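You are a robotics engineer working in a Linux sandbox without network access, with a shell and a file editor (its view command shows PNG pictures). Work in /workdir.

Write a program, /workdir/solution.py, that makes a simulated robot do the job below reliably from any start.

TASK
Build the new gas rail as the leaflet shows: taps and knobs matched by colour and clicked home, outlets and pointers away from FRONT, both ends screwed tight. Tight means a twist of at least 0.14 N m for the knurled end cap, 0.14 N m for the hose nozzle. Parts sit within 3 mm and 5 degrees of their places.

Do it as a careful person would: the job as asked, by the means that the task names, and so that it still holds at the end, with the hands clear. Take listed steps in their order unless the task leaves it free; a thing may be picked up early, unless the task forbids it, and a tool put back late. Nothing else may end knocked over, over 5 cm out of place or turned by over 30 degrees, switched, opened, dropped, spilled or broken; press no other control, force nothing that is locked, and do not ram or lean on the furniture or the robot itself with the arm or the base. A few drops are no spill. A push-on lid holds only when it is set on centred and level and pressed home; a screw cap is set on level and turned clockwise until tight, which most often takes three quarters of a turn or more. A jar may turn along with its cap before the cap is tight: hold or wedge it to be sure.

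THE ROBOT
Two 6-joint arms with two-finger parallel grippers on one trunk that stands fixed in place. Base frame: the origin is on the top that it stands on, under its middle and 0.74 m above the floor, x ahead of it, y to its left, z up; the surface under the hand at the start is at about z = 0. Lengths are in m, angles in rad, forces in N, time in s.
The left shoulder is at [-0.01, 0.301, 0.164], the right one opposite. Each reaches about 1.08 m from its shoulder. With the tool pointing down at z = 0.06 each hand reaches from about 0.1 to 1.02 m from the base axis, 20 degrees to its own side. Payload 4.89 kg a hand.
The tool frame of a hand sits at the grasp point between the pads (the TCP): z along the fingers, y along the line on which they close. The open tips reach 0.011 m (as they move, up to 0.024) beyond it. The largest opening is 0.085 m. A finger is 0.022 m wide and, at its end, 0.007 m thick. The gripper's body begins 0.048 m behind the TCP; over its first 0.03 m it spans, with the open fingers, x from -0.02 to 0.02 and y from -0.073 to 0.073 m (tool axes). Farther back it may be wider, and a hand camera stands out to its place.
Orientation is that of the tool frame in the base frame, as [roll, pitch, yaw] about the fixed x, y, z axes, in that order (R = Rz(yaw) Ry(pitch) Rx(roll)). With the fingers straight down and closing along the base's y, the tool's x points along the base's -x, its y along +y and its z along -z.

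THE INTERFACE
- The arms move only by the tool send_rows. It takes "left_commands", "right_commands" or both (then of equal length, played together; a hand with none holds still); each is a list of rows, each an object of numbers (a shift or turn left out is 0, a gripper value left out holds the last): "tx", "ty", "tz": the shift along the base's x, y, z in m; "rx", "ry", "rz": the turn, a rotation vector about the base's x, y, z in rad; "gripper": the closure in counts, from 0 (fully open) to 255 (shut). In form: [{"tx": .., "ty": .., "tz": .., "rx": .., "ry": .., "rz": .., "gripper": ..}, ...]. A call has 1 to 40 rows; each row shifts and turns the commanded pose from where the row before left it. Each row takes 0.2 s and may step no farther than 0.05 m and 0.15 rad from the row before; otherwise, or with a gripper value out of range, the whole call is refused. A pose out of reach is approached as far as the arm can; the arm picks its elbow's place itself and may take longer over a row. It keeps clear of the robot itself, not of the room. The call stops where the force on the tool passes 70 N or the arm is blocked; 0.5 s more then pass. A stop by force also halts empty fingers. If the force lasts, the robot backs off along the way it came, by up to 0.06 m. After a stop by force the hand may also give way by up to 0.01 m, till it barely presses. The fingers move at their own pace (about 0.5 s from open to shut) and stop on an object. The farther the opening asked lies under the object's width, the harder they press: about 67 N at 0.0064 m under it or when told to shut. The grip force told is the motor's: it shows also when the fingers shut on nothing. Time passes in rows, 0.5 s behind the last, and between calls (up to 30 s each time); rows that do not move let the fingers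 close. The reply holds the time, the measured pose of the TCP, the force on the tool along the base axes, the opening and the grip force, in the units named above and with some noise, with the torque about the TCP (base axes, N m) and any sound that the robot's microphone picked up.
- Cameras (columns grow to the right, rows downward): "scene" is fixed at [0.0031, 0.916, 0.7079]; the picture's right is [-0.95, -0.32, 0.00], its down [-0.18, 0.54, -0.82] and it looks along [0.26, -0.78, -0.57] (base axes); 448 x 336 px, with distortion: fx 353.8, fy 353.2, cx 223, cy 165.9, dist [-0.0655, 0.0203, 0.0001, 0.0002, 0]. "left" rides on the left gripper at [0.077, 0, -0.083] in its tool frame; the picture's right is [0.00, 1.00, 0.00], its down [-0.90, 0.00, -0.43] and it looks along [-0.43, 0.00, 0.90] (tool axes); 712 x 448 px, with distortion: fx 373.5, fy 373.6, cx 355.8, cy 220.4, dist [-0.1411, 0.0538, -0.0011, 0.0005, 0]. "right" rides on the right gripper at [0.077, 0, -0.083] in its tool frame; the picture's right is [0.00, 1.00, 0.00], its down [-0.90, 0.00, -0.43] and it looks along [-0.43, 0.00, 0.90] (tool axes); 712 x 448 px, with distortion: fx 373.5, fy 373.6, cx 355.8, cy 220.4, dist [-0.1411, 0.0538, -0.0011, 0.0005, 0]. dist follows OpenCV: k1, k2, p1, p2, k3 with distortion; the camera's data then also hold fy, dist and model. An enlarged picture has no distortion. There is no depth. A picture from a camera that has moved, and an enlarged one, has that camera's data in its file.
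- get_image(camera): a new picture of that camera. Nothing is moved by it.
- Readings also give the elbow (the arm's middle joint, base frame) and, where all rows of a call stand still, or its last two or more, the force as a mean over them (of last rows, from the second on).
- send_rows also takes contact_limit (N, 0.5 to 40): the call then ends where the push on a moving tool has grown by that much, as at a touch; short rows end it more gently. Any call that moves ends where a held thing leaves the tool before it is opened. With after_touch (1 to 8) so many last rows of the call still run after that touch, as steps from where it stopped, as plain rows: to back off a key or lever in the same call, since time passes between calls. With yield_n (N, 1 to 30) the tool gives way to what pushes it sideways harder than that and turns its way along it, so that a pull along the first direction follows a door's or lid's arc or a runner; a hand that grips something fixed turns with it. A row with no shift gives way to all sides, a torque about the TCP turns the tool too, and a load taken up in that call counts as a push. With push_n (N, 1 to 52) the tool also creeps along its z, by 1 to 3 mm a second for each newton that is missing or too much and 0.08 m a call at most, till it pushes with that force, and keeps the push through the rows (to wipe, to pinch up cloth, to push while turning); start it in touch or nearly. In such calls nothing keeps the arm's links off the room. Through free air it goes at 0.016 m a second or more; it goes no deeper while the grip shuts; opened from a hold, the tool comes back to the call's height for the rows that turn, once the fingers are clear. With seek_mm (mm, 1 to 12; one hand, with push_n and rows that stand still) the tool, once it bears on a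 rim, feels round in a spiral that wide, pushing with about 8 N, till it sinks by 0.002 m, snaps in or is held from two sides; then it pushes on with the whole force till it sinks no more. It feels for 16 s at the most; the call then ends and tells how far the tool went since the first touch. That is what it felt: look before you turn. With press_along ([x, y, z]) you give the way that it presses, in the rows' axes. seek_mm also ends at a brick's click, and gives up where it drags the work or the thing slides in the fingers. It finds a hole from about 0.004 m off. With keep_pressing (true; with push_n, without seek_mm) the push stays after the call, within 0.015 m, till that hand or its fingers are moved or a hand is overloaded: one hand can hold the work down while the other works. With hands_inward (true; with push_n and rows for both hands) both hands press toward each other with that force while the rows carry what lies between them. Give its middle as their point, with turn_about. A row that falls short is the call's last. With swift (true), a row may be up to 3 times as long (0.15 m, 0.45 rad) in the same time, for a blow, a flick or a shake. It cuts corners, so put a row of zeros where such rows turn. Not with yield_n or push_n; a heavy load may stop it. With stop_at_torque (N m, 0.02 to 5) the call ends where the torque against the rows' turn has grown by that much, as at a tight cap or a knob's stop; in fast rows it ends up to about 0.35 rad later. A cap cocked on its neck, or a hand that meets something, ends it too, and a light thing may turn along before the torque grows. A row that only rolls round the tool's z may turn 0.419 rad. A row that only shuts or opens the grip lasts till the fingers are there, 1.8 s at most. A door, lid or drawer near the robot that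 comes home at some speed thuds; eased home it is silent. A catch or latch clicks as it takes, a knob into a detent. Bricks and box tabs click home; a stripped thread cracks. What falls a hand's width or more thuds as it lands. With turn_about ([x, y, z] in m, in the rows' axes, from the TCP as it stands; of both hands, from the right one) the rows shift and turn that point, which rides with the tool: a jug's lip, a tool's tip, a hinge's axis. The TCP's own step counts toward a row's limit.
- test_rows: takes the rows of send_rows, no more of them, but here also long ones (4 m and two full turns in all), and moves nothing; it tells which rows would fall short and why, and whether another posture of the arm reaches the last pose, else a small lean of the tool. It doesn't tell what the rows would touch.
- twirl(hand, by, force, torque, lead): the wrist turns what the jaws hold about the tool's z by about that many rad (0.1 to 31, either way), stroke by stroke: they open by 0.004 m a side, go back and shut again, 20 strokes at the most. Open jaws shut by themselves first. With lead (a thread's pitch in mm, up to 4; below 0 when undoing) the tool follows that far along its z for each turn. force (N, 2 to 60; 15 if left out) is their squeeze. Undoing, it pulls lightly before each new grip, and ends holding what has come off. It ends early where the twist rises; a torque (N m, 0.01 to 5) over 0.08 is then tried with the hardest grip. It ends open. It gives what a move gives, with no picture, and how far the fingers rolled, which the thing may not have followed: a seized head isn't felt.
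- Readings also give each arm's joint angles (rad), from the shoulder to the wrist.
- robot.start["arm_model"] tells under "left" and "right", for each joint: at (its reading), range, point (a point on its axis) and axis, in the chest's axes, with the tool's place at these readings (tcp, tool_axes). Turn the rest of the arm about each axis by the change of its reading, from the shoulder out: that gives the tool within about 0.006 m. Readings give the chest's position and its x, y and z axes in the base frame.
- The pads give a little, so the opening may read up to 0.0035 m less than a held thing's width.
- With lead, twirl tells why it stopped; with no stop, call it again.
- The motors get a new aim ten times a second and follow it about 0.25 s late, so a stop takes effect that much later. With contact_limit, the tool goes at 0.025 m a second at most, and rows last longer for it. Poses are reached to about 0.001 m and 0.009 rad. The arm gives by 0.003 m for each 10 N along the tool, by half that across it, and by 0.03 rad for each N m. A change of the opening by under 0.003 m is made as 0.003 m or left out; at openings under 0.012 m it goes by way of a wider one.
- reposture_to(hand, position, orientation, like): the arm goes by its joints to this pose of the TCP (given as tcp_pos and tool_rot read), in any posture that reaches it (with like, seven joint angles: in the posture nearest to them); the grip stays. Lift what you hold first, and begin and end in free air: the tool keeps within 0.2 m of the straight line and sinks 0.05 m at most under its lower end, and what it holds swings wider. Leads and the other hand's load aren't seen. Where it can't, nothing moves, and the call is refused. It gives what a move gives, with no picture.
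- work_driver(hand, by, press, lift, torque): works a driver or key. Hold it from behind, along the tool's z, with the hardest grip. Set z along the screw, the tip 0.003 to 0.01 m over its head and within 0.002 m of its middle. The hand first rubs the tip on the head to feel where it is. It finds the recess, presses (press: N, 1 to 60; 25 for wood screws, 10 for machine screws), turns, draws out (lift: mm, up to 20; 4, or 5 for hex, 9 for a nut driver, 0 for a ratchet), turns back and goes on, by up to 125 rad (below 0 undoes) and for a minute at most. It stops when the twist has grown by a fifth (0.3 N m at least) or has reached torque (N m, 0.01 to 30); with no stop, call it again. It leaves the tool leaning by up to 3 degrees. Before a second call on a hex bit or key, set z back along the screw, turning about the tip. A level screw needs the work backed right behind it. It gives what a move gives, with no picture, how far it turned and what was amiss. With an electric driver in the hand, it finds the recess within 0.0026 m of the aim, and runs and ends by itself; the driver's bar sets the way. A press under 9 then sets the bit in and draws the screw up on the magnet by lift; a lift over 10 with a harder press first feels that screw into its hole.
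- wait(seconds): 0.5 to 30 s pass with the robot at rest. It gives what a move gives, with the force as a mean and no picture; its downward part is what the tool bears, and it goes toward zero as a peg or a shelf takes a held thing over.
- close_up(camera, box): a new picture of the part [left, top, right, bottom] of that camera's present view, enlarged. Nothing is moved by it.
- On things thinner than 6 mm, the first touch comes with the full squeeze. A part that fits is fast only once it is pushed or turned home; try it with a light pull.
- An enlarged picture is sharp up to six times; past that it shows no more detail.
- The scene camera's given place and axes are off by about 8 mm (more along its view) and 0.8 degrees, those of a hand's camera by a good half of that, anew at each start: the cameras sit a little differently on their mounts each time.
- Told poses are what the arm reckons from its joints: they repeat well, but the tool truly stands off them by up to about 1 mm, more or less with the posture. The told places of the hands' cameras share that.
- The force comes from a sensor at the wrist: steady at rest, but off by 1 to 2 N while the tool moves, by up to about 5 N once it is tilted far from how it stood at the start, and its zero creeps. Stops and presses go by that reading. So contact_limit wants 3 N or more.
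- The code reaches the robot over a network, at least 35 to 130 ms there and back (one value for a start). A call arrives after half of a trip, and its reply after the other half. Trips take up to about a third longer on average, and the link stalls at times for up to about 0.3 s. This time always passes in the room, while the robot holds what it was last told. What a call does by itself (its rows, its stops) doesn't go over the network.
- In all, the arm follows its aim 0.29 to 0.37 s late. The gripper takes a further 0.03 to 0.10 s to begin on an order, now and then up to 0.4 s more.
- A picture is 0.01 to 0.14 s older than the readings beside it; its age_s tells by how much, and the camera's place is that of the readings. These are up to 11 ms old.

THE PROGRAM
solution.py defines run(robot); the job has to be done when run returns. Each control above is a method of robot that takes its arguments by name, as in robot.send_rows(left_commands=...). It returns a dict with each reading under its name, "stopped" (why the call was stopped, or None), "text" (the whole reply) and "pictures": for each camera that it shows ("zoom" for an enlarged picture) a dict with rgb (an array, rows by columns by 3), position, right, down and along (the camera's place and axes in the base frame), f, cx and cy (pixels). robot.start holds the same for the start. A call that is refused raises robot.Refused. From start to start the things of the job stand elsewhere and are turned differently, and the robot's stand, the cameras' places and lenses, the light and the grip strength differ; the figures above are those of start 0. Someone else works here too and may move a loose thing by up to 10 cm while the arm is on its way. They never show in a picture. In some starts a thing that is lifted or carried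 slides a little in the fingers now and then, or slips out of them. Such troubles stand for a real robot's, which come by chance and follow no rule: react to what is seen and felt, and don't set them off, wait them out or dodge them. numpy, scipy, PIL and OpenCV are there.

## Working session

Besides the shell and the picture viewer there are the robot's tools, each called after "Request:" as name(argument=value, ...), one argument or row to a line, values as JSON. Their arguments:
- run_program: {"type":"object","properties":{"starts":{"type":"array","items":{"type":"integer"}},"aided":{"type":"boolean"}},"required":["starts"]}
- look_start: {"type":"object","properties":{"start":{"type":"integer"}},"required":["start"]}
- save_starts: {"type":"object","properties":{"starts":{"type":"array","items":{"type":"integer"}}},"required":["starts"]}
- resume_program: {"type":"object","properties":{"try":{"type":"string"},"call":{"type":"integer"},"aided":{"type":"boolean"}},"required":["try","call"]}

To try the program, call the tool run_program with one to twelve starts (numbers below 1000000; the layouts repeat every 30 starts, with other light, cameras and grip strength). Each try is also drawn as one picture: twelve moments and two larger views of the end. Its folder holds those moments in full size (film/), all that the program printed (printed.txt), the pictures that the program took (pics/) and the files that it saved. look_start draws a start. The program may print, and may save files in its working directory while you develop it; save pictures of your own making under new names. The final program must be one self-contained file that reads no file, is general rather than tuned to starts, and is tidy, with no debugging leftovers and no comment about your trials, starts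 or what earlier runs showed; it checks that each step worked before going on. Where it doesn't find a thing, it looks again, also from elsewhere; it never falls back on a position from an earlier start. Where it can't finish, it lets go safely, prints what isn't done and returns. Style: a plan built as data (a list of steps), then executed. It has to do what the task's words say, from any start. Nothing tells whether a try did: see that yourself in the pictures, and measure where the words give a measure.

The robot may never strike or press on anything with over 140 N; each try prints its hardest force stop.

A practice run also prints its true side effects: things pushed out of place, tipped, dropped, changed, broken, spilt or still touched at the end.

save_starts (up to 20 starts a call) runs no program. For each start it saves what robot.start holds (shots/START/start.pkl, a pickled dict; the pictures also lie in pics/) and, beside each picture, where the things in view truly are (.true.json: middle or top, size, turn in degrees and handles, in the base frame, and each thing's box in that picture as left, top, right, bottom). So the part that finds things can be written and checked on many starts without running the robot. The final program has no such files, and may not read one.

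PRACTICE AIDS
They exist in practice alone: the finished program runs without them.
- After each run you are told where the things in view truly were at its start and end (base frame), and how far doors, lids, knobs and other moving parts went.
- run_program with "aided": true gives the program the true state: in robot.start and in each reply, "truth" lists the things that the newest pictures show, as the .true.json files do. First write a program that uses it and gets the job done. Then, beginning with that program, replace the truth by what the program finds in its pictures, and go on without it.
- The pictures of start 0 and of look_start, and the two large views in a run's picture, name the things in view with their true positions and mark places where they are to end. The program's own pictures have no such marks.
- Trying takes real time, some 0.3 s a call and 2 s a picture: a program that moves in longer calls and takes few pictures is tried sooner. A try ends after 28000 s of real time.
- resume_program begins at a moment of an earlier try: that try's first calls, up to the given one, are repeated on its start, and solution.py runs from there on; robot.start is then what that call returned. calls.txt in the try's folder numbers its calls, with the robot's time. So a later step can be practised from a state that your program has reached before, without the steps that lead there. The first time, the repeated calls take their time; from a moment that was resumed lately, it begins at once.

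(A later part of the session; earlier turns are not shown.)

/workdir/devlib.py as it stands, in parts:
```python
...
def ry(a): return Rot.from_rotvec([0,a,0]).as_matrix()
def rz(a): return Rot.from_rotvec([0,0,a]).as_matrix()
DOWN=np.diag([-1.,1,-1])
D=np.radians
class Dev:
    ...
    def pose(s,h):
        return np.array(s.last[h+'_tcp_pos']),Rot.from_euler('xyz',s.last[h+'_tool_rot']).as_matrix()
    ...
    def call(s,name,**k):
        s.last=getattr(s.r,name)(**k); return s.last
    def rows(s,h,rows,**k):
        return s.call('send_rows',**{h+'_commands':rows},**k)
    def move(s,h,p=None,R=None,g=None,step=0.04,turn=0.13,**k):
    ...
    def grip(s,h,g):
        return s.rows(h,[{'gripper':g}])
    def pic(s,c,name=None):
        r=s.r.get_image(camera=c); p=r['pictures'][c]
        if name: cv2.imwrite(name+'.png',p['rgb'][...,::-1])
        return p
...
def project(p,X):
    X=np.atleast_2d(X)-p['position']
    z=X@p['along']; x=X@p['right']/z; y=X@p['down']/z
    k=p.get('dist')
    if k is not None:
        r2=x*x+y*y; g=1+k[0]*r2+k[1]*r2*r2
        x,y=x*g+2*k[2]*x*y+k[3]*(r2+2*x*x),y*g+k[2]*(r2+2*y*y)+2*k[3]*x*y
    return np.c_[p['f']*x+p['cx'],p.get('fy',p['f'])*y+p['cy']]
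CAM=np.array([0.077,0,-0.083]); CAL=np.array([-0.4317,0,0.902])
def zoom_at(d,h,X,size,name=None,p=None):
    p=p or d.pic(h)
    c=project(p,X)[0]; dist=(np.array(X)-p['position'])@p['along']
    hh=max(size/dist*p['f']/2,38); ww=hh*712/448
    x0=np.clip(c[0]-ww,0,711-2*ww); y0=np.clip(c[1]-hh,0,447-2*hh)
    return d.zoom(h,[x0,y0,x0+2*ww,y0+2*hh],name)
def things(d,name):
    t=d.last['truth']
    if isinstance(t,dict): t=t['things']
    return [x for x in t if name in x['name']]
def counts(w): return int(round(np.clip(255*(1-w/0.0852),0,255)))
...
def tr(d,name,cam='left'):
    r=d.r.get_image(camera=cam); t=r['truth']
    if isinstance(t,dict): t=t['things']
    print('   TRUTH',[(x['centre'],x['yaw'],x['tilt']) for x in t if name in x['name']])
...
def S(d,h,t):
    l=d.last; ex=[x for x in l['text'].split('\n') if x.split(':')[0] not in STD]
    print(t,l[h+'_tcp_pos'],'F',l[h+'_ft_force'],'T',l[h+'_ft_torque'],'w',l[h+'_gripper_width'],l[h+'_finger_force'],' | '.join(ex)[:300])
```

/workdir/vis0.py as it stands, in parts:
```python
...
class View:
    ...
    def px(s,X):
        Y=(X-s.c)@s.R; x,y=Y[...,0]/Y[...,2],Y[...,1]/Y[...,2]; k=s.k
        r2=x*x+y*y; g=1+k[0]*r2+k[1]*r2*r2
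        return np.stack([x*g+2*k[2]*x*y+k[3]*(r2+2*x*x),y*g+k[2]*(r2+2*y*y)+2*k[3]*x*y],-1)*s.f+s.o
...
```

Request:
run_program(
  starts=[0,1,3],
  aided=true,
)

```text
start 0: the program ran to its end; ended at 114 s after 73 calls; force stops 0; side effects: none; picture: runs/010_start0/film.png
truly, at the start (base frame, m): ignition switch middle [0.51, -0.181, 0.018], turned -104.0 degrees; ignition switch middle [0.341, -0.13, 0.018], turned 61.0 degrees; small gas tap middle [0.442, 0.338, 0.047], turned 0.0 degrees; small control knob middle [0.442, -0.24, 0.025], turned -70.0 degrees; medium gas tap middle [0.362, 0.338, 0.047], turned 0.0 degrees; medium control knob middle [0.362, -0.24, 0.025], turned -125.0 degrees; large gas tap middle [0.282, 0.338, 0.047], turned 0.0 degrees; large control knob middle [0.282, -0.24, 0.025], turned -80.0 degrees; knurled end cap middle [0.436, 0.454, 0.023], turned 124.0 degrees; hose nozzle middle [0.512, 0.194, 0.026], turned -52.0 degrees; new gas manifold middle [0.372, 0.08, 0.051], turned -90.0 degrees; gas rail work board middle [0.372, 0.08, 0.014], turned -90.0 degrees; wok hob leaflet middle [0.641, -0.155, 0.133], turned -90.0 degrees; orange t-shirt middle [0.368, -0.428, 0.036], its own corners (two of the hem, then the upper outer ends) [[0.372, -0.507, 0.005], [0.364, -0.435, 0.005], [0.466, -0.379, 0.005], [0.291, -0.483, 0.005]], the middle of its top edge [0.391, -0.344, 0.009], 21% lying open; gas rail leaflet middle [0.651, 0.299, 0.133], turned -91.0 degrees; washing basket middle [0.377, -0.431, 0.04], turned 0.0 degrees
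truly, at the end (base frame, m): ignition switch middle [0.51, -0.181, 0.018], turned -104.0 degrees; ignition switch middle [0.341, -0.13, 0.018], turned 61.0 degrees; ignition switch middle [0.073, -0.208, 0.006], turned -154.0 degrees; small gas tap middle [0.38, 0.155, 0.103], turned -90.0 degrees; small control knob middle [0.442, -0.24, 0.025], turned -70.0 degrees; medium gas tap middle [0.38, 0.08, 0.103], turned -90.0 degrees; medium control knob middle [0.362, -0.24, 0.025], turned -125.0 degrees; large gas tap middle [0.38, 0.005, 0.103], turned -90.0 degrees; large control knob middle [0.282, -0.24, 0.025], turned -80.0 degrees; knurled end cap middle [0.436, 0.454, 0.023], turned 124.0 degrees; hose nozzle middle [0.511, 0.193, 0.025], turned -142.0 degrees; new gas manifold middle [0.372, 0.08, 0.051], turned -90.0 degrees; gas rail work board middle [0.372, 0.08, 0.014], turned -90.0 degrees; wok hob leaflet middle [0.641, -0.155, 0.133], turned -90.0 degrees; orange t-shirt middle [0.368, -0.428, 0.036], its own corners (two of the hem, then the upper outer ends) [[0.372, -0.507, 0.005], [0.364, -0.435, 0.005], [0.466, -0.379, 0.005], [0.291, -0.483, 0.005]], the middle of its top edge [0.391, -0.344, 0.009], 21% lying open; washing basket middle [0.377, -0.431, 0.04], turned 0.0 degrees
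0 113.4:24(-3,1) 113.3:29(-1,2) 113.3:32(-2,2) 113.3:36(-2,-0) 113.2:39(-2,-0) 112.3:42(-0,1)snap
relax [0.3721, 0.155, 0.1123] F [7.4, -4.5, 6.3] T [0.08, -0.07, -0.01] w 0.0244 66.5 
1 113.1:15(-3,1) 113.1:18(-3,-0) 113.1:21(-4,0) 113.0:26(-5,1) 113.0:29(-5,1) 112.0:32(-7,2)snap
2 113.4:28(-2,2) 113.3:33(-3,3) 113.3:35(-2,0) 113.3:39(-1,2) 113.2:42(-1,2) 112.3:44(-1,0)snap

start 1: the program ran to its end; ended at 106 s after 67 calls; force stops 0; side effects: none; picture: runs/010_start1/film.png
truly, at the start (base frame, m): ignition switch middle [0.397, -0.102, 0.018], turned -145.0 degrees; ignition switch middle [0.196, -0.121, 0.018], turned -171.0 degrees; ignition switch middle [0.114, -0.259, 0.006], turned 111.0 degrees; small gas tap middle [0.392, 0.288, 0.047], turned 0.0 degrees; small control knob middle [0.392, -0.29, 0.025], turned -70.0 degrees; medium gas tap middle [0.312, 0.288, 0.047], turned 0.0 degrees; medium control knob middle [0.299, -0.307, 0.025], turned 168.0 degrees; large gas tap middle [0.232, 0.288, 0.047], turned 0.0 degrees; large control knob middle [0.232, -0.29, 0.025], turned -80.0 degrees; knurled end cap middle [0.34, 0.374, 0.023], turned 139.0 degrees; hose nozzle middle [0.399, 0.173, 0.026], turned -32.0 degrees; new gas manifold middle [0.322, 0.03, 0.051], turned -90.0 degrees; orange t-shirt middle [0.318, -0.478, 0.036], its own corners (two of the hem, then the upper outer ends) [[0.322, -0.557, 0.005], [0.314, -0.485, 0.005], [0.416, -0.429, 0.005], [0.241, -0.533, 0.005]], the middle of its top edge [0.341, -0.394, 0.009], 21% lying open; washing basket middle [0.327, -0.481, 0.04], turned 0.0 degrees; gas rail work board middle [0.322, 0.03, 0.014], turned -90.0 degrees; wok hob leaflet middle [0.591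, -0.205, 0.133], turned -90.0 degrees
truly, at the end (base frame, m): ignition switch middle [0.397, -0.102, 0.018], turned -145.0 degrees; ignition switch middle [0.196, -0.121, 0.018], turned -171.0 degrees; ignition switch middle [0.114, -0.259, 0.006], turned 111.0 degrees; small gas tap middle [0.33, 0.105, 0.103], turned -90.0 degrees; small control knob middle [0.392, -0.29, 0.025], turned -70.0 degrees; medium gas tap middle [0.33, 0.03, 0.103], turned -90.0 degrees; medium control knob middle [0.299, -0.307, 0.025], turned 168.0 degrees; large control knob middle [0.232, -0.29, 0.025], turned -80.0 degrees; knurled end cap middle [0.34, 0.374, 0.023], turned 139.0 degrees; hose nozzle middle [0.4, 0.173, 0.026], turned 69.0 degrees; new gas manifold middle [0.322, 0.03, 0.051], turned -90.0 degrees; gas rail work board middle [0.322, 0.03, 0.014], turned -90.0 degrees; wok hob leaflet middle [0.591, -0.205, 0.133], turned -90.0 degrees; orange t-shirt middle [0.318, -0.478, 0.036], its own corners (two of the hem, then the upper outer ends) [[0.322, -0.557, 0.005], [0.314, -0.485, 0.005], [0.416, -0.429, 0.005], [0.241, -0.533, 0.005]], the middle of its top edge [0.341, -0.394, 0.009], 21% lying open; washing basket middle [0.327, -0.481, 0.04], turned 0.0 degrees; gas rail leaflet middle [0.593, 0.277, 0.133], turned -90.0 degrees
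0 113.3:16(-1,1) 113.2:19(-2,2) 113.2:21(-1,0) 113.1:26(-1,1) 113.1:29(-2,1) 112.0:33(-3,3)snap
relax [0.3219, 0.1051, 0.112] F [4.6, -2.8, 4.2] T [-0.15, 0.0, -0.01] w 0.0244 60.0 
1 114.0:22(-5,4) 113.9:27(-6,5) 113.9:29(-6,5) 113.8:34(-7,6) 113.8:37(-8,7) 112.7:40(-9,8)snap
2 113.4:20(-2,0) 113.3:25(-2,3) 113.3:27(-1,0) 113.3:31(-2,1) 113.2:34(-2,1) 112.3:36(1,2)snap

start 3: the program ran to its end; ended at 110 s after 68 calls; force stops 0; side effects: none; picture: runs/010_start3/film.png
truly, at the start (base frame, m): ignition switch middle [0.474, 0.095, 0.018], turned -32.0 degrees; ignition switch middle [0.348, -0.221, 0.018], turned -32.0 degrees; ignition switch middle [0.227, -0.228, 0.018], turned -5.0 degrees; small gas tap middle [0.442, 0.288, 0.047], turned 0.0 degrees; small control knob middle [0.442, -0.29, 0.025], turned -70.0 degrees; medium gas tap middle [0.362, 0.288, 0.047], turned 0.0 degrees; medium control knob middle [0.359, -0.282, 0.025], turned 48.0 degrees; large gas tap middle [0.282, 0.288, 0.047], turned 0.0 degrees; large control knob middle [0.282, -0.29, 0.025], turned -80.0 degrees; knurled end cap middle [0.402, 0.326, 0.023], turned -91.0 degrees; hose nozzle middle [0.441, 0.033, 0.026], turned 95.0 degrees; gas rail leaflet middle [0.641, 0.265, 0.133], turned -90.0 degrees; new gas manifold middle [0.372, 0.03, 0.051], turned -90.0 degrees; wok hob leaflet middle [0.641, -0.205, 0.133], turned -90.0 degrees; orange t-shirt middle [0.368, -0.478, 0.036], its own corners (two of the hem, then the upper outer ends) [[0.372, -0.557, 0.005], [0.364, -0.485, 0.005], [0.466, -0.429, 0.005], [0.291, -0.533, 0.005]], the middle of its top edge [0.391, -0.394, 0.009], 21% lying open; gas rail work board middle [0.372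, 0.03, 0.014], turned -90.0 degrees
truly, at the end (base frame, m): ignition switch middle [0.474, 0.095, 0.018], turned -32.0 degrees; ignition switch middle [0.348, -0.221, 0.018], turned -32.0 degrees; ignition switch middle [0.227, -0.228, 0.018], turned -5.0 degrees; small gas tap middle [0.38, 0.105, 0.103], turned -90.0 degrees; small control knob middle [0.442, -0.29, 0.025], turned -70.0 degrees; medium gas tap middle [0.38, 0.03, 0.103], turned -90.0 degrees; medium control knob middle [0.359, -0.282, 0.025], turned 48.0 degrees; large gas tap middle [0.38, -0.045, 0.104], turned -90.0 degrees; large control knob middle [0.282, -0.29, 0.025], turned -80.0 degrees; knurled end cap middle [0.402, 0.326, 0.023], turned -91.0 degrees; hose nozzle middle [0.436, 0.031, 0.026], turned -166.0 degrees; new gas manifold middle [0.372, 0.03, 0.051], turned -90.0 degrees; gas rail work board middle [0.372, 0.03, 0.014], turned -90.0 degrees; wok hob leaflet middle [0.641, -0.205, 0.133], turned -90.0 degrees; orange t-shirt middle [0.368, -0.478, 0.036], its own corners (two of the hem, then the upper outer ends) [[0.372, -0.557, 0.005], [0.364, -0.485, 0.005], [0.466, -0.429, 0.005], [0.291, -0.533, 0.005]], the middle of its top edge [0.391, -0.394, 0.009], 21% lying open; washing basket middle [0.377, -0.481, 0.04], turned 0.0 degrees
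0 113.4:15(-1,2) 113.4:18(-2,3) 113.3:20(-1,1) 113.3:26(-2,1) 113.2:28(-3,2) 112.2:31(-2,-0)snap
relax [0.3725, 0.1052, 0.1122] F [5.2, -5.1, 6.6] T [0.15, 0.19, -0.02] w 0.0243 71.5 
1 113.4:8(-1,1) 113.3:11(-1,2) 113.3:15(-0,3) 113.2:18(-3,3) 113.2:21(-1,4) 112.4:24(-5,5)snap
2 113.4:16(-2,-0) 113.4:20(-0,1) 113.4:22(-1,1) 113.3:27(-1,2) 113.3:30(-2,3) 113.2:33(-2,1)
```

```bash
cd /workdir
cat > solution.py <<'E'
import sys,time; sys.path.insert(0,'/workdir')
from devlib import *
def run(robot):
    d=Dev(robot); h='left'; out={}; t0=time.time()
    d.move(h,[0.4,0.12,0.25],DOWN,g=counts(0.045))
    d.move('right',[0.38,-0.2,0.27],rz(D(90))@ry(D(-55))@DOWN,g=0); d.call('wait',seconds=0.5); S(d,'right','view'); print(d.last['right_joint angles'])
    for k,yaw in enumerate([0,90]):
        d.move(h,[0.4,0.12,0.25],rz(D(yaw))@DOWN); d.call('wait',seconds=0.5)
        out[f'hand{k}']=d.pic('right'); out[f'hand{k}']['tool']=d.pose(h)
    d.move('right',[0.4,-0.4,0.3],DOWN)
    d.move(h,[0.436,0.4545,0.16],DOWN,g=counts(0.05))
    d.move(h,[0.436,0.4545,0.039],DOWN); d.grip(h,255)
    d.move(h,[0.436,0.4545,0.15],DOWN); d.move(h,[0.372,0.2205,0.15],DOWN); d.move(h,[0.372,0.2205,0.123],DOWN)
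    out['inhand']=zoom_at(d,h,[0.372,0.2205,0.1],0.06)
    d.rows(h,[{'tz':-0.002}]*15,contact_limit=5); print('real',time.time()-t0,d.last['time'])
    d.call('twirl',hand=h,by=25,force=20,torque=0.06,lead=1.5); S(d,h,'twirl'); print('real',time.time()-t0,d.last['time'])
    d.grip(h,255); d.rows(h,[{}]*3); log=[]
    for i in range(60):
        d.rows(h,[{'rz':-0.01},{},{}]); T=d.last[h+'_ft_torque'][2]
        log.append(f"{d.last[h+'_tool_rot'][2]:.3f}:{T}{d.last.get('heard','')}")
        if 'heard' in d.last or T>2: break
    print(' '.join(log)); tr(d,'cap')
    pickle.dump(out,open('z.pkl','wb'))
E
```

```text
(no output)
```

Request:
run_program(
  starts=[0],
  aided=true,
)

```text
start 0: the program ran to its end; ended at 179 s after 83 calls; force stops 0; side effects: rail stop is still touched; picture: runs/011_start0/film.png
truly, at the start (base frame, m): ignition switch middle [0.51, -0.181, 0.018], turned -104.0 degrees; ignition switch middle [0.341, -0.13, 0.018], turned 61.0 degrees; small gas tap middle [0.442, 0.338, 0.047], turned 0.0 degrees; small control knob middle [0.442, -0.24, 0.025], turned -70.0 degrees; medium gas tap middle [0.362, 0.338, 0.047], turned 0.0 degrees; medium control knob middle [0.362, -0.24, 0.025], turned -125.0 degrees; large gas tap middle [0.282, 0.338, 0.047], turned 0.0 degrees; large control knob middle [0.282, -0.24, 0.025], turned -80.0 degrees; knurled end cap middle [0.436, 0.454, 0.023], turned 124.0 degrees; hose nozzle middle [0.512, 0.194, 0.026], turned -52.0 degrees; new gas manifold middle [0.372, 0.08, 0.051], turned -90.0 degrees; gas rail work board middle [0.372, 0.08, 0.014], turned -90.0 degrees; wok hob leaflet middle [0.641, -0.155, 0.133], turned -90.0 degrees; orange t-shirt middle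 [0.368, -0.428, 0.036], its own corners (two of the hem, then the upper outer ends) [[0.372, -0.507, 0.005], [0.364, -0.435, 0.005], [0.466, -0.379, 0.005], [0.291, -0.483, 0.005]], the middle of its top edge [0.391, -0.344, 0.009], 21% lying open; gas rail leaflet middle [0.651, 0.299, 0.133], turned -91.0 degrees; washing basket middle [0.377, -0.431, 0.04], turned 0.0 degrees
truly, at the end (base frame, m): ignition switch middle [0.51, -0.181, 0.018], turned -104.0 degrees; ignition switch middle [0.341, -0.13, 0.018], turned 61.0 degrees; ignition switch middle [0.073, -0.208, 0.006], turned -154.0 degrees; small gas tap middle [0.442, 0.338, 0.047], turned 0.0 degrees; small control knob middle [0.442, -0.24, 0.025], turned -70.0 degrees; medium gas tap middle [0.362, 0.338, 0.047], turned 0.0 degrees; medium control knob middle [0.362, -0.24, 0.025], turned -125.0 degrees; large gas tap middle [0.282, 0.338, 0.047], turned 0.0 degrees; large control knob middle [0.282, -0.24, 0.025], turned -80.0 degrees; knurled end cap middle [0.37, 0.215, 0.086], turned 110.0 degrees; hose nozzle middle [0.508, 0.191, 0.026], turned -151.0 degrees; new gas manifold middle [0.371, 0.075, 0.051], turned -90.0 degrees; gas rail work board middle [0.372, 0.08, 0.014], turned -90.0 degrees; orange t-shirt middle [0.368, -0.428, 0.036], its own corners (two of the hem, then the upper outer ends) [[0.372, -0.507, 0.005], [0.364, -0.435, 0.005], [0.466, -0.379, 0.005], [0.291, -0.483, 0.005]], the middle of its top edge [0.391, -0.344, 0.009], 21% lying open; washing basket middle [0.377, -0.431, 0.04], turned 0.0 degrees; gas rail leaflet middle [0.651, 0.299, 0.133], turned -91.0 degrees
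view [0.3793, -0.2005, 0.2701] F [-3.9, -3.8, -0.7] T [0.37, -0.29, -0.51] w 0.0852 0.1 left_mean force: [0.79, 0.24, 0.53] | right_mean force: [-3.98, -3.91, -0.71]
[-0.367, -0.435, 0.0, 2.251, 1.346, 0.7, -2.159]
real 26.229552745819092 29.2
twirl [0.3715, 0.22, 0.1113] F [-0.1, 0.5, 0.0] T [-0.05, -0.01, 0.0] w 0.0384 0.0 left_mean force: [0.17, 0.48, 0.17] | right_mean force: [0.06, -0.2, -0.62] | fingers rolled: 18.5 | strokes: 7
real 154.37523531913757 97.5
0.340:0.03 0.327:0.01 0.317:0.01 0.311:0.02 0.297:0.01 0.288:0.02 0.281:0.02 0.265:0.0 0.258:0.0 0.250:0.02 0.235:0.0 0.228:0.0 0.220:0.01 0.206:0.02 0.197:0.02 0.190:0.01 0.176:0.01 0.168:0.01 0.161:0.02 0.152:0.01 0.132:0.0 0.126:0.01 0.117:0.02 0.110:0.02 0.101:0.03 0.087:0.03 0.078:0.02 0.072:0.03 0.057:0.03 0.049:0.02 0.042:0.01 0.028:0.02 0.019:0.02 0.012:0.01 -0.002:0.01 -0.011:0.01 -0.018:0.0 -0.031:-0.01 -0.040:0.02 -0.049:0.01 -0.063:0.01 -0.070:0.01 -0.079:0.01 -0.093:0.01 -0.101:0.02 -0.108:0.01 -0.117:0.01 -0.124:0.01 -0.125:-0.02 -0.133:0.0 -0.132:-0.02 -0.133:0.02 -0.138:0.03 -0.145:0.03 -0.147:-0.02 -0.153:0.02 -0.161:-0.03 -0.161:0.03 -0.166:0.0 -0.166:0.01
   TRUTH [([0.37, 0.215, 0.086], 110.0, 0)]
```

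```bash
cd /workdir && cat > t1.py <<'E'
import pickle
from vis0 import *
z=pickle.load(open('runs/011_start0/z.pkl','rb')); ims=[]
for k in ['hand0','hand1']:
    v=View(z[k]); p,R=z[k]['tool']; im=v.rgb[...,::-1].copy()
    ax=0 if k=='hand0' else 1
    for a in np.arange(-.12,.121,.02):
        for b in np.arange(-.26,.03,.02):
            X=np.zeros(3); X[ax]=a; X[2]=b; u=v.px(p+R@X)
            cv2.circle(im,tuple(u.round().astype(int)),2 if abs(a)<1e-6 or abs(b/.1-round(b/.1))<1e-6 else 1,(0,255,255),-1)
    ims.append(cv2.resize(im[::-1,::-1][:,130:580],None,fx=1.5,fy=1.5))
ims.append(cv2.resize(z['inhand']['rgb'][::-1,::-1,::-1][:448,130:580],None,fx=1.5,fy=1.5))
cv2.imwrite('v/a.png',np.hstack(ims))
E
python3 t1.py
```

```text
(no output)
```

View /workdir/v/a.png

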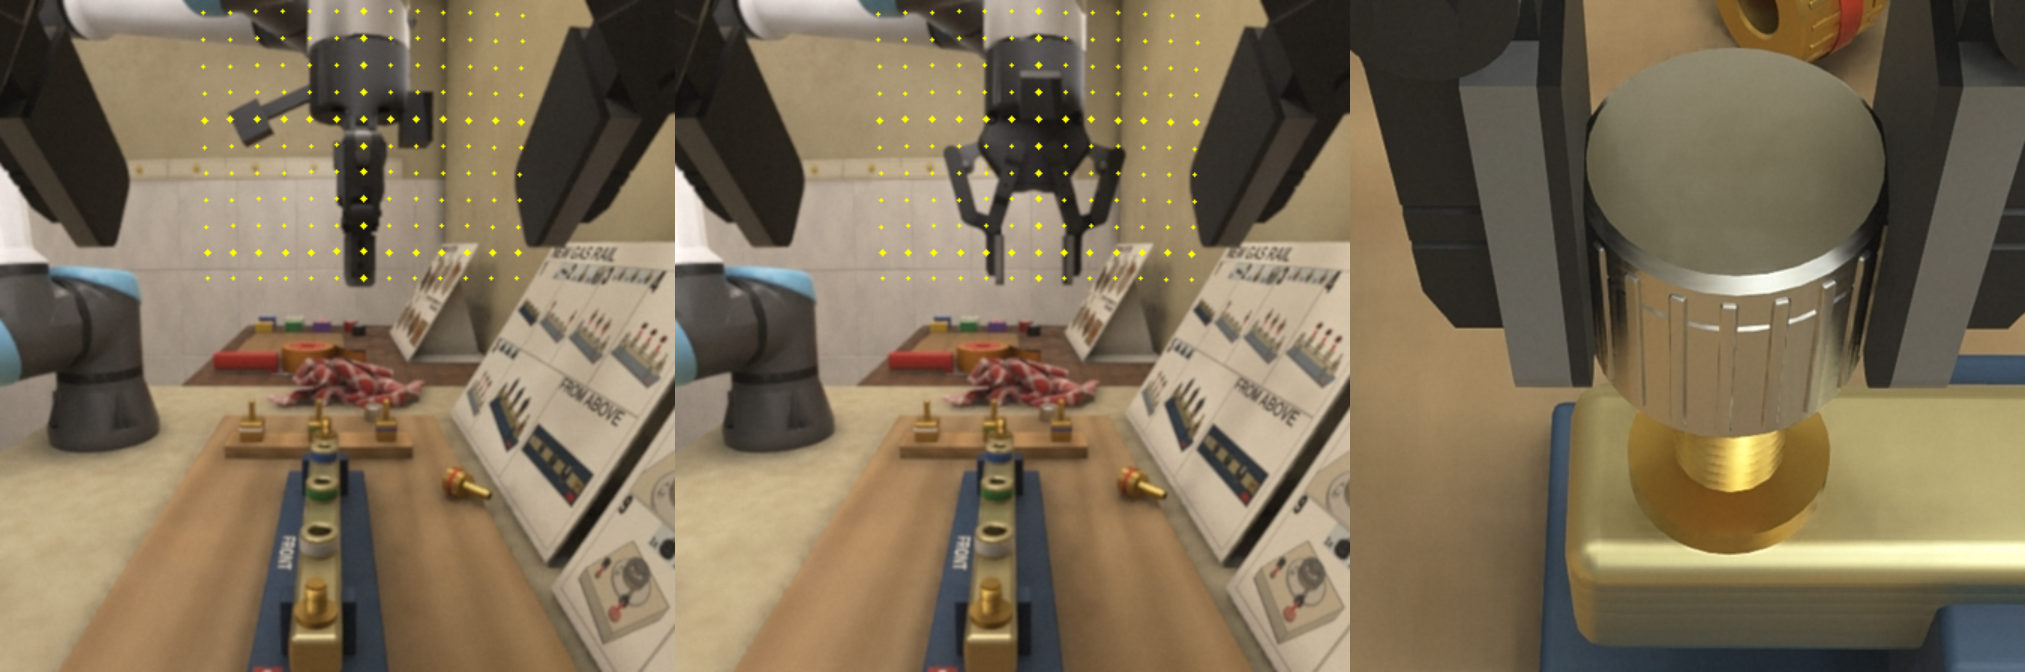

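```bash
cd /workdir
sed -i 's/if x.split(.:.)\[0\] not in STD/if x.split(":")[0] not in STD and "mean force" not in x/' devlib.py
cat > solution.py <<'E'
import sys,time; sys.path.insert(0,'/workdir')
from devlib import *
def run(robot):
    d=Dev(robot); h='left'; t0=time.time(); print('clock',time.strftime('%X'))
    M=np.array(things(d,'manifold')[0]['centre']); M[2]=0; c=np.array(things(d,'cap')[0]['centre']); c[2]=0
    s=M+[0,0.14,0]; off=np.array([0.002,0.002,0])
    d.move(h,c+[0,0,0.2],DOWN,g=counts(0.045)); d.move(h,c+[0,0,0.039],DOWN); d.grip(h,255)
    d.move(h,c+[0,0,0.15],DOWN); d.move(h,s+off+[0,0,0.15],DOWN); d.move(h,s+off+[0,0,0.121],DOWN)
    d.rows(h,[{'tz':-0.002}]*15,contact_limit=6); S(d,h,'touch')
    d.rows(h,[{}]*3,push_n=8,seek_mm=4); S(d,h,'seek'); print('real',round(time.time()-t0),d.last['time']); tr(d,'manif')
    d.rows(h,[{'tz':0.002,'gripper':counts(0.036)}])
    d.move(h,s+[0,0,0.106],DOWN)
    for k in range(6):
        q=d.last[h+'_joint angles'][6]; n=int(np.ceil((2.8-q)/0.41))
        d.rows(h,[{'rz':(2.8-q)/n}]*n); d.grip(h,counts(0.0245)); 
        d.rows(h,[{'tz':-0.0012}]+[{'rz':-0.4}]*14,stop_at_torque=0.1); S(d,h,f'stroke{k} q{d.last[h+"_joint angles"][6]}')
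        if d.last['stopped']: break
        d.grip(h,counts(0.034))
    print('real',round(time.time()-t0),d.last['time']); tr(d,'cap'); tr(d,'manif')
    d.grip(h,counts(0.034)); q=d.last[h+'_joint angles'][6]; n=int(np.ceil(abs(1-q)/0.41)); d.rows(h,[{'rz':(1-q)/n}]*n)
    d.call('twirl',hand=h,by=4,force=25,torque=0.25,lead=1.5); S(d,h,'twirl'); print('real',round(time.time()-t0),d.last['time'],d.last[h+'_joint angles'][6]); tr(d,'cap')
    d.grip(h,255); d.rows(h,[{}]*3); log=[]
    for i in range(25):
        d.rows(h,[{'rz':-0.012},{}]); T=d.last[h+'_ft_torque'][2]
        log.append(f"{d.last[h+'_joint angles'][6]:.3f}:{T}{d.last.get('heard','')}")
        if 'heard' in d.last or T>2: break
    print(' '.join(log)); tr(d,'cap');  tr(d,'manif'); d.grip(h,0); print('clock',time.strftime('%X'))
E
```

```text
(no output)
```

Request:
run_program(
  starts=[0,5,6],
  aided=true,
)

```text
start 0: the program ran to its end; ended at 104 s after 62 calls; force stops 0; side effects: none; picture: runs/012_start0/film.png
truly, at the start (base frame, m): ignition switch middle [0.51, -0.181, 0.018], turned -104.0 degrees; ignition switch middle [0.341, -0.13, 0.018], turned 61.0 degrees; small gas tap middle [0.442, 0.338, 0.047], turned 0.0 degrees; small control knob middle [0.442, -0.24, 0.025], turned -70.0 degrees; medium gas tap middle [0.362, 0.338, 0.047], turned 0.0 degrees; medium control knob middle [0.362, -0.24, 0.025], turned -125.0 degrees; large gas tap middle [0.282, 0.338, 0.047], turned 0.0 degrees; large control knob middle [0.282, -0.24, 0.025], turned -80.0 degrees; knurled end cap middle [0.436, 0.454, 0.023], turned 124.0 degrees; hose nozzle middle [0.512, 0.194, 0.026], turned -52.0 degrees; new gas manifold middle [0.372, 0.08, 0.051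], turned -90.0 degrees; gas rail work board middle [0.372, 0.08, 0.014], turned -90.0 degrees; wok hob leaflet middle [0.641, -0.155, 0.133], turned -90.0 degrees; orange t-shirt middle [0.368, -0.428, 0.036], its own corners (two of the hem, then the upper outer ends) [[0.372, -0.507, 0.005], [0.364, -0.435, 0.005], [0.466, -0.379, 0.005], [0.291, -0.483, 0.005]], the middle of its top edge [0.391, -0.344, 0.009], 21% lying open; gas rail leaflet middle [0.651, 0.299, 0.133], turned -91.0 degrees; washing basket middle [0.377, -0.431, 0.04], turned 0.0 degrees
truly, at the end (base frame, m): ignition switch middle [0.51, -0.181, 0.018], turned -104.0 degrees; ignition switch middle [0.341, -0.13, 0.018], turned 61.0 degrees; small gas tap middle [0.442, 0.338, 0.047], turned 0.0 degrees; small control knob middle [0.442, -0.24, 0.025], turned -70.0 degrees; medium gas tap middle [0.362, 0.338, 0.047], turned 0.0 degrees; large gas tap middle [0.282, 0.338, 0.047], turned 0.0 degrees; large control knob middle [0.282, -0.24, 0.025], turned -80.0 degrees; knurled end cap middle [0.372, 0.22, 0.085], turned 123.0 degrees; hose nozzle middle [0.508, 0.192, 0.026], turned -151.0 degrees; new gas manifold middle [0.372, 0.08, 0.051], turned -90.0 degrees; gas rail work board middle [0.372, 0.08, 0.014], turned -90.0 degrees; gas rail leaflet middle [0.651, 0.299, 0.133], turned -91.0 degrees; wok hob leaflet middle [0.641, -0.155, 0.133], turned -90.0 degrees; orange t-shirt middle [0.368, -0.428, 0.036], its own corners (two of the hem, then the upper outer ends) [[0.372, -0.507, 0.005], [0.364, -0.435, 0.005], [0.466, -0.379, 0.005], [0.291, -0.483, 0.005]], the middle of its top edge [0.391, -0.344, 0.009], 21% lying open; washing basket middle [0.377, -0.431, 0.04], turned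 0.0 degrees; checked tea towel middle [0.405, 0.62, 0.021], its own corners [[0.261, 0.62, 0.001], [0.417, 0.556, 0.001], [0.503, 0.685, 0.001], [0.367, 0.663, 0.004]], 22% lying open
clock 13:54:18
touch [0.3742, 0.222, 0.1171] F [0.3, -0.2, 1.0] T [0.04, -0.02, 0.0] w 0.0256 66.7 stopped in row 5 (left hand): the force on the tool changed by as much as was asked; the commanded pose now lies on the row's line, as far along as the tool got
seek [0.3724, 0.2202, 0.1064] F [1.2, 0.5, 0.9] T [-0.11, 0.1, 0.01] w 0.0256 66.9 the left tool went since the first touch: [-0.002, -0.0017, -0.0106] | stopped in row 3 (left hand): it sank and bears again, or is held from two sides; the commanded pose is now the measured one
real 30 16.9
   TRUTH [([0.372, 0.08, 0.051], -90.0, 0)]
stroke0 q-2.806 [0.3724, 0.2204, 0.1049] F [0.2, 0.1, 0.2] T [0.02, 0.05, 0.02] w 0.0252 5.0 
stroke1 q-2.8 [0.3719, 0.2203, 0.1036] F [0.4, 0.6, 0.6] T [-0.02, 0.05, 0.03] w 0.0256 7.0 
stroke2 q-2.8 [0.372, 0.2203, 0.1021] F [0.9, 0.5, 0.6] T [-0.04, 0.13, 0.02] w 0.0256 18.4 
stroke3 q0.937 [0.3723, 0.2202, 0.1015] F [0.5, 0.1, 0.0] T [-0.06, 0.01, -0.1] w 0.0256 16.9 stopped in row 8 (left hand): the torque grew by the amount asked; the commanded pose is now the measured one
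real 112 56.5
   TRUTH [([0.372, 0.22, 0.085], 144.0, 0)]
   TRUTH [([0.372, 0.08, 0.051], -90.0, 0)]
twirl [0.3722, 0.2201, 0.1014] F [0.3, 0.1, 1.0] T [0.0, 0.05, 0.0] w 0.0384 0.0 fingers rolled: 0.14 | strokes: 2
real 142 71.7 0.637
   TRUTH [([0.372, 0.22, 0.085], 127.0, 0)]
0.634:0.18 0.623:0.19 0.613:0.23 0.593:0.22 0.583:0.23 0.572:0.23 0.562:0.22 0.553:0.31 0.539:0.38 0.529:0.38 0.518:0.39 0.504:0.37 0.494:0.4 0.480:0.4 0.468:0.33 0.457:0.36 0.445:0.38 0.429:0.36 0.422:0.35 0.407:0.36 0.400:0.33 0.386:0.52 0.370:0.4 0.365:0.43 0.353:0.47
   TRUTH [([0.372, 0.22, 0.085], 123.0, 0)]
   TRUTH [([0.372, 0.08, 0.051], -90.0, 0)]
clock 13:58:23

start 5: the program ran to its end; ended at 102 s after 62 calls; force stops 0; side effects: none; picture: runs/012_start5/film.png
truly, at the start (base frame, m): ignition switch middle [0.502, -0.067, 0.018], turned 178.0 degrees; ignition switch middle [0.337, -0.175, 0.018], turned -26.0 degrees; ignition switch middle [0.208, -0.21, 0.013], turned 103.0 degrees; small gas tap middle [0.442, 0.288, 0.047], turned 0.0 degrees; small control knob middle [0.46, -0.288, 0.025], turned -10.0 degrees; medium gas tap middle [0.362, 0.288, 0.047], turned 0.0 degrees; medium control knob middle [0.362, -0.29, 0.025], turned -125.0 degrees; large gas tap middle [0.282, 0.288, 0.047], turned 0.0 degrees; large control knob middle [0.282, -0.29, 0.025], turned -80.0 degrees; knurled end cap middle [0.483, 0.173, 0.023], turned -106.0 degrees; hose nozzle middle [0.476, 0.394, 0.026], turned 152.0 degrees; new gas manifold middle [0.372, 0.03, 0.051], turned -90.0 degrees; orange t-shirt middle [0.368, -0.478, 0.036], its own corners (two of the hem, then the upper outer ends) [[0.372, -0.557, 0.005], [0.364, -0.485, 0.005],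 [0.466, -0.429, 0.005], [0.291, -0.533, 0.005]], the middle of its top edge [0.391, -0.394, 0.009], 21% lying open; washing basket middle [0.377, -0.481, 0.04], turned 0.0 degrees; gas rail work board middle [0.372, 0.03, 0.014], turned -90.0 degrees; gas rail leaflet middle [0.641, 0.265, 0.133], turned -90.0 degrees
truly, at the end (base frame, m): ignition switch middle [0.502, -0.067, 0.018], turned 178.0 degrees; ignition switch middle [0.337, -0.175, 0.018], turned -26.0 degrees; ignition switch middle [0.208, -0.21, 0.013], turned 103.0 degrees; small gas tap middle [0.442, 0.288, 0.047], turned 0.0 degrees; small control knob middle [0.46, -0.288, 0.025], turned -10.0 degrees; medium gas tap middle [0.362, 0.288, 0.047], turned 0.0 degrees; medium control knob middle [0.362, -0.29, 0.025], turned -125.0 degrees; large gas tap middle [0.282, 0.288, 0.047], turned 0.0 degrees; large control knob middle [0.282, -0.29, 0.025], turned -80.0 degrees; knurled end cap middle [0.372, 0.17, 0.085], turned -106.0 degrees; hose nozzle middle [0.475, 0.396, 0.025], turned 141.0 degrees; new gas manifold middle [0.372, 0.03, 0.051], turned -90.0 degrees; gas rail work board middle [0.372, 0.03, 0.014], turned -90.0 degrees; gas rail leaflet middle [0.641, 0.265, 0.133], turned -90.0 degrees; orange t-shirt middle [0.368, -0.478, 0.036], its own corners (two of the hem, then the upper outer ends) [[0.372, -0.557, 0.005], [0.364, -0.485, 0.005], [0.466, -0.429, 0.005], [0.291, -0.533, 0.005]], the middle of its top edge [0.391, -0.394, 0.009], 21% lying open; washing basket middle [0.377, -0.481, 0.04], turned 0.0 degrees
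clock 13:54:19
touch [0.3743, 0.1721, 0.1166] F [0.7, -0.4, 0.3] T [0.05, 0.05, -0.01] w 0.0255 62.1 stopped in row 5 (left hand): the force on the tool changed by as much as was asked; the commanded pose now lies on the row's line, as far along as the tool got
seek [0.3711, 0.1707, 0.1062] F [0.5, -0.1, 0.3] T [-0.01, -0.02, 0.03] w 0.0255 62.6 the left tool went since the first touch: [-0.0032, -0.0018, -0.0105] | stopped in row 3 (left hand): it sank and bears again, or is held from two sides; the commanded pose is now the measured one
real 30 15.3
   TRUTH [([0.372, 0.03, 0.051], -90.0, 0)]
stroke0 q-2.805 [0.3709, 0.1705, 0.1044] F [-3.2, 1.4, 0.6] T [-0.04, -0.03, 0.02] w 0.0255 17.0 
stroke1 q-2.801 [0.3718, 0.1703, 0.1038] F [1.1, 3.7, 0.5] T [-0.04, 0.04, 0.02] w 0.0258 16.6 
stroke2 q-2.803 [0.3719, 0.1705, 0.1024] F [0.0, 2.4, 0.2] T [0.31, -0.1, 0.02] w 0.0258 17.5 
stroke3 q0.321 [0.3709, 0.1704, 0.1019] F [0.0, 0.5, 0.0] T [-0.08, 0.06, 0.01] w 0.0255 19.2 stopped in row 9 (left hand): the torque grew by the amount asked; the commanded pose is now the measured one
real 122 57.0
   TRUTH [([0.372, 0.17, 0.085], -100.0, 0)]
   TRUTH [([0.372, 0.03, 0.051], -90.0, 0)]
twirl [0.371, 0.1703, 0.1018] F [-0.1, 0.2, 0.2] T [-0.03, -0.02, 0.0] w 0.0388 0.0 fingers rolled: 0.017 | strokes: 2
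real 149 71.5 0.824
   TRUTH [([0.372, 0.17, 0.085], -104.0, 0)]
0.822:0.2 0.810:0.26 0.796:0.23 0.785:0.23 0.771:0.35 0.759:0.34 0.752:0.34 0.733:0.3 0.724:0.25 0.714:0.24 0.695:0.26 0.684:0.22 0.674:0.24 0.663:0.22 0.651:0.2 0.641:0.21 0.625:0.19 0.613:0.18 0.600:0.17 0.588:0.18 0.576:0.19 0.565:0.2 0.553:0.23 0.543:0.23 0.534:0.22
   TRUTH [([0.372, 0.17, 0.085], -106.0, 0)]
   TRUTH [([0.372, 0.03, 0.051], -90.0, 0)]
clock 13:58:31

start 6: the program ran to its end; ended at 112 s after 62 calls; force stops 0; side effects: none; picture: runs/012_start6/film.png
truly, at the start (base frame, m): ignition switch middle [0.487, -0.037, 0.018], turned -156.0 degrees; ignition switch middle [0.311, -0.172, 0.018], turned -159.0 degrees; ignition switch middle [0.236, -0.158, 0.018], turned -36.0 degrees; small gas tap middle [0.442, 0.338, 0.047], turned 0.0 degrees; small control knob middle [0.442, -0.24, 0.025], turned -70.0 degrees; medium gas tap middle [0.362, 0.338, 0.047], turned 0.0 degrees; medium control knob middle [0.362, -0.24, 0.025], turned -125.0 degrees; large gas tap middle [0.282, 0.338, 0.047], turned 0.0 degrees; large control knob middle [0.282, -0.24, 0.025], turned -80.0 degrees; knurled end cap middle [0.326, 0.46, 0.023], turned 108.0 degrees; hose nozzle middle [0.456, 0.221, 0.026], turned 55.0 degrees; orange t-shirt middle [0.368, -0.428, 0.036], its own corners (two of the hem, then the upper outer ends) [[0.372, -0.507, 0.005], [0.364, -0.435, 0.005], [0.466, -0.379, 0.005], [0.291, -0.483, 0.005]], the middle of its top edge [0.391, -0.344, 0.009], 21% lying open; washing basket middle [0.377, -0.431, 0.04], turned 0.0 degrees; wok hob leaflet middle [0.641, -0.155, 0.133], turned -90.0 degrees; new gas manifold middle [0.372, 0.08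, 0.051], turned -90.0 degrees; gas rail work board middle [0.372, 0.08, 0.014], turned -90.0 degrees
truly, at the end (base frame, m): ignition switch middle [0.487, -0.037, 0.018], turned -156.0 degrees; ignition switch middle [0.311, -0.172, 0.018], turned -159.0 degrees; ignition switch middle [0.236, -0.158, 0.018], turned -36.0 degrees; small gas tap middle [0.442, 0.338, 0.047], turned 0.0 degrees; small control knob middle [0.442, -0.24, 0.025], turned -70.0 degrees; medium gas tap middle [0.362, 0.338, 0.047], turned 0.0 degrees; medium control knob middle [0.362, -0.24, 0.025], turned -125.0 degrees; large gas tap middle [0.282, 0.338, 0.047], turned 0.0 degrees; large control knob middle [0.282, -0.24, 0.025], turned -80.0 degrees; knurled end cap middle [0.371, 0.22, 0.085], turned 108.0 degrees; hose nozzle middle [0.457, 0.22, 0.025], turned -35.0 degrees; new gas manifold middle [0.372, 0.08, 0.051], turned -90.0 degrees; gas rail work board middle [0.372, 0.08, 0.014], turned -90.0 degrees; orange t-shirt middle [0.368, -0.428, 0.036], its own corners (two of the hem, then the upper outer ends) [[0.372, -0.507, 0.005], [0.364, -0.435, 0.005], [0.466, -0.379, 0.005], [0.291, -0.483, 0.005]], the middle of its top edge [0.391, -0.344, 0.009], 21% lying open; washing basket middle [0.377, -0.431, 0.04], turned 0.0 degrees; gas rail leaflet middle [0.648, 0.355, 0.133], turned -90.0 degrees
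clock 13:54:19
touch [0.374, 0.2224, 0.1173] F [0.6, 0.0, 0.7] T [0.0, 0.03, -0.01] w 0.0256 62.3 stopped in row 5 (left hand): the force on the tool changed by as much as was asked; the commanded pose now lies on the row's line, as far along as the tool got
seek [0.3706, 0.22, 0.1068] F [0.2, -0.1, 0.4] T [0.0, -0.04, -0.02] w 0.0256 63.0 the left tool went since the first touch: [-0.0032, -0.0024, -0.0105] | stopped in row 3 (left hand): it sank and bears again, or is held from two sides; the commanded pose is now the measured one
real 41 19.4
   TRUTH [([0.372, 0.08, 0.051], -90.0, 0)]
stroke0 q-2.8 [0.372, 0.2203, 0.1041] F [0.7, 0.3, -0.8] T [-0.08, 0.0, -0.02] w 0.0259 17.1 
stroke1 q-2.793 [0.3716, 0.2201, 0.103] F [-1.7, 2.2, -0.4] T [-0.04, 0.01, 0.02] w 0.0259 17.9 
stroke2 q-2.803 [0.3717, 0.2202, 0.1019] F [-2.9, 2.1, 0.2] T [0.0, 0.01, 0.0] w 0.0256 16.9 
stroke3 q0.836 [0.3714, 0.2208, 0.1013] F [-0.2, 1.5, -0.3] T [0.03, -0.01, -0.02] w 0.0256 15.7 stopped in row 8 (left hand): the torque grew by the amount asked; the commanded pose is now the measured one
real 133 61.9
   TRUTH [([0.371, 0.22, 0.085], 141.0, 0)]
   TRUTH [([0.372, 0.08, 0.051], -90.0, 0)]
twirl [0.3705, 0.2201, 0.1011] F [-0.2, 0.0, -0.3] T [-0.01, -0.01, -0.01] w 0.0384 0.2 fingers rolled: 0.314 | strokes: 2
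real 164 78.1 0.428
   TRUTH [([0.371, 0.22, 0.085], 113.0, 0)]
0.424:0.21 0.407:0.23 0.396:0.2 0.386:0.23 0.375:0.2 0.363:0.19 0.354:0.23 0.337:0.3 0.330:0.33 0.318:0.34 0.305:0.35 0.291:0.28 0.281:0.4 0.267:0.43 0.258:0.4 0.243:0.4 0.237:0.39 0.223:0.4 0.206:0.36 0.201:0.36 0.185:0.29 0.175:0.37 0.159:0.36 0.147:0.37 0.138:0.38
   TRUTH [([0.371, 0.22, 0.085], 108.0, 0)]
   TRUTH [([0.372, 0.08, 0.051], -90.0, 0)]
clock 13:58:44
```

```bash
cd /workdir
df -h /workdir | tail -1
cat > solution.py <<'E'
import sys,time; sys.path.insert(0,'/workdir')
from devlib import *
LOOK=ry(D(25.6))@DOWN
def run(robot):
    d=Dev(robot); out={}; known=[]
    def note(r):
        t=r['truth']; t=t['things'] if isinstance(t,dict) else t
        for x in t:
            old=[k for k in known if k['name']==x['name'] and (np.linalg.norm(np.array(k['centre'])-x['centre'])<0.02)]
            for o in old: known.remove(o)
            known.append(x)
        return t
    def keep(n,r,c):
        p=dict(r['pictures'][c]); p['png']=cv2.imencode('.png',p.pop('rgb'))[1]; p['truth']=note(r); out[n]=p; return p
    def pic(h,n): return keep(h+'_'+n,robot.get_image(camera=h),h)
    def zoom(h,n,P,X,size):
        c=project(P,X)[0]; dist=(np.array(X)-P['position'])@P['along']; hh=min(max(size/dist*P['f']/2,38),223); ww=hh*712/448
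        x0=np.clip(c[0]-ww,0,712-2*ww); y0=np.clip(c[1]-hh,0,448-2*hh)
        keep(h+'_'+n,robot.close_up(camera=h,box=[int(x0),int(y0),int(x0+2*ww),int(y0+2*hh)]),'zoom')
    def go(h,p,R): 
        d.move(h,p,R); d.rows(h,[{}])
        if np.linalg.norm(d.pose(h)[0]-p)>0.004: print('short',h,p,d.pose(h)[0])
    def camto(h,c): go(h,np.array(c)-LOOK@CAM,LOOK)
    def calib(h):
        for k,yaw in enumerate([0,70,-70]):
            R=rz(D(yaw))@DOWN; go(h,M+[0,0,0.22]+0.01*R[:,0],R); P=pic(h,f'cal{k}')
            for j,y in enumerate([-0.08,0.08]): zoom(h,f'cal{k}_{j}',P,M+[0,y,0.07],0.13)
    def hover(h,names):
        for i,x in enumerate([k for k in list(known) if any(n in k['name'] for n in names)]):
            X=np.array(x['centre']); R=DOWN if X[0]>0.17 else rz(D(100))@DOWN
            go(h,[X[0],X[1],0.17],R); P=pic(h,f'hov{i}'); zoom(h,f'hov{i}_{x["name"]}',P,X,0.085)
    d.move('right',[0.42,-0.45,0.34],DOWN)
    camto('left',[0.42,0.05,0.42]); pic('left','first')
    M=np.array([k for k in known if 'manifold' in k['name']][0]['centre']); M[2]=0
    calib('left')
    camto('left',M+[0.10,0.30,0.42]); P=pic('left','s0')
    for i,x in enumerate([k for k in list(known) if any(n in k['name'] for n in ['cap','nozzle'])]): zoom('left',f'far{i}_{x["name"]}',P,x['centre'],0.1)
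    hover('left',['cap','nozzle','medium gas'])
    go('left',[0.42,0.5,0.34],DOWN)
    calib('right')
    camto('right',M+[0.10,-0.15,0.42]); pic('right','s0')
    camto('right',[0.26,-0.15,0.42]); pic('right','s1')
    hover('right',['switch','knob'])
    pickle.dump(out,open('z.pkl','wb'))
E
```

```text
/dev/vda        252G  1.7G   80G   3% /
```

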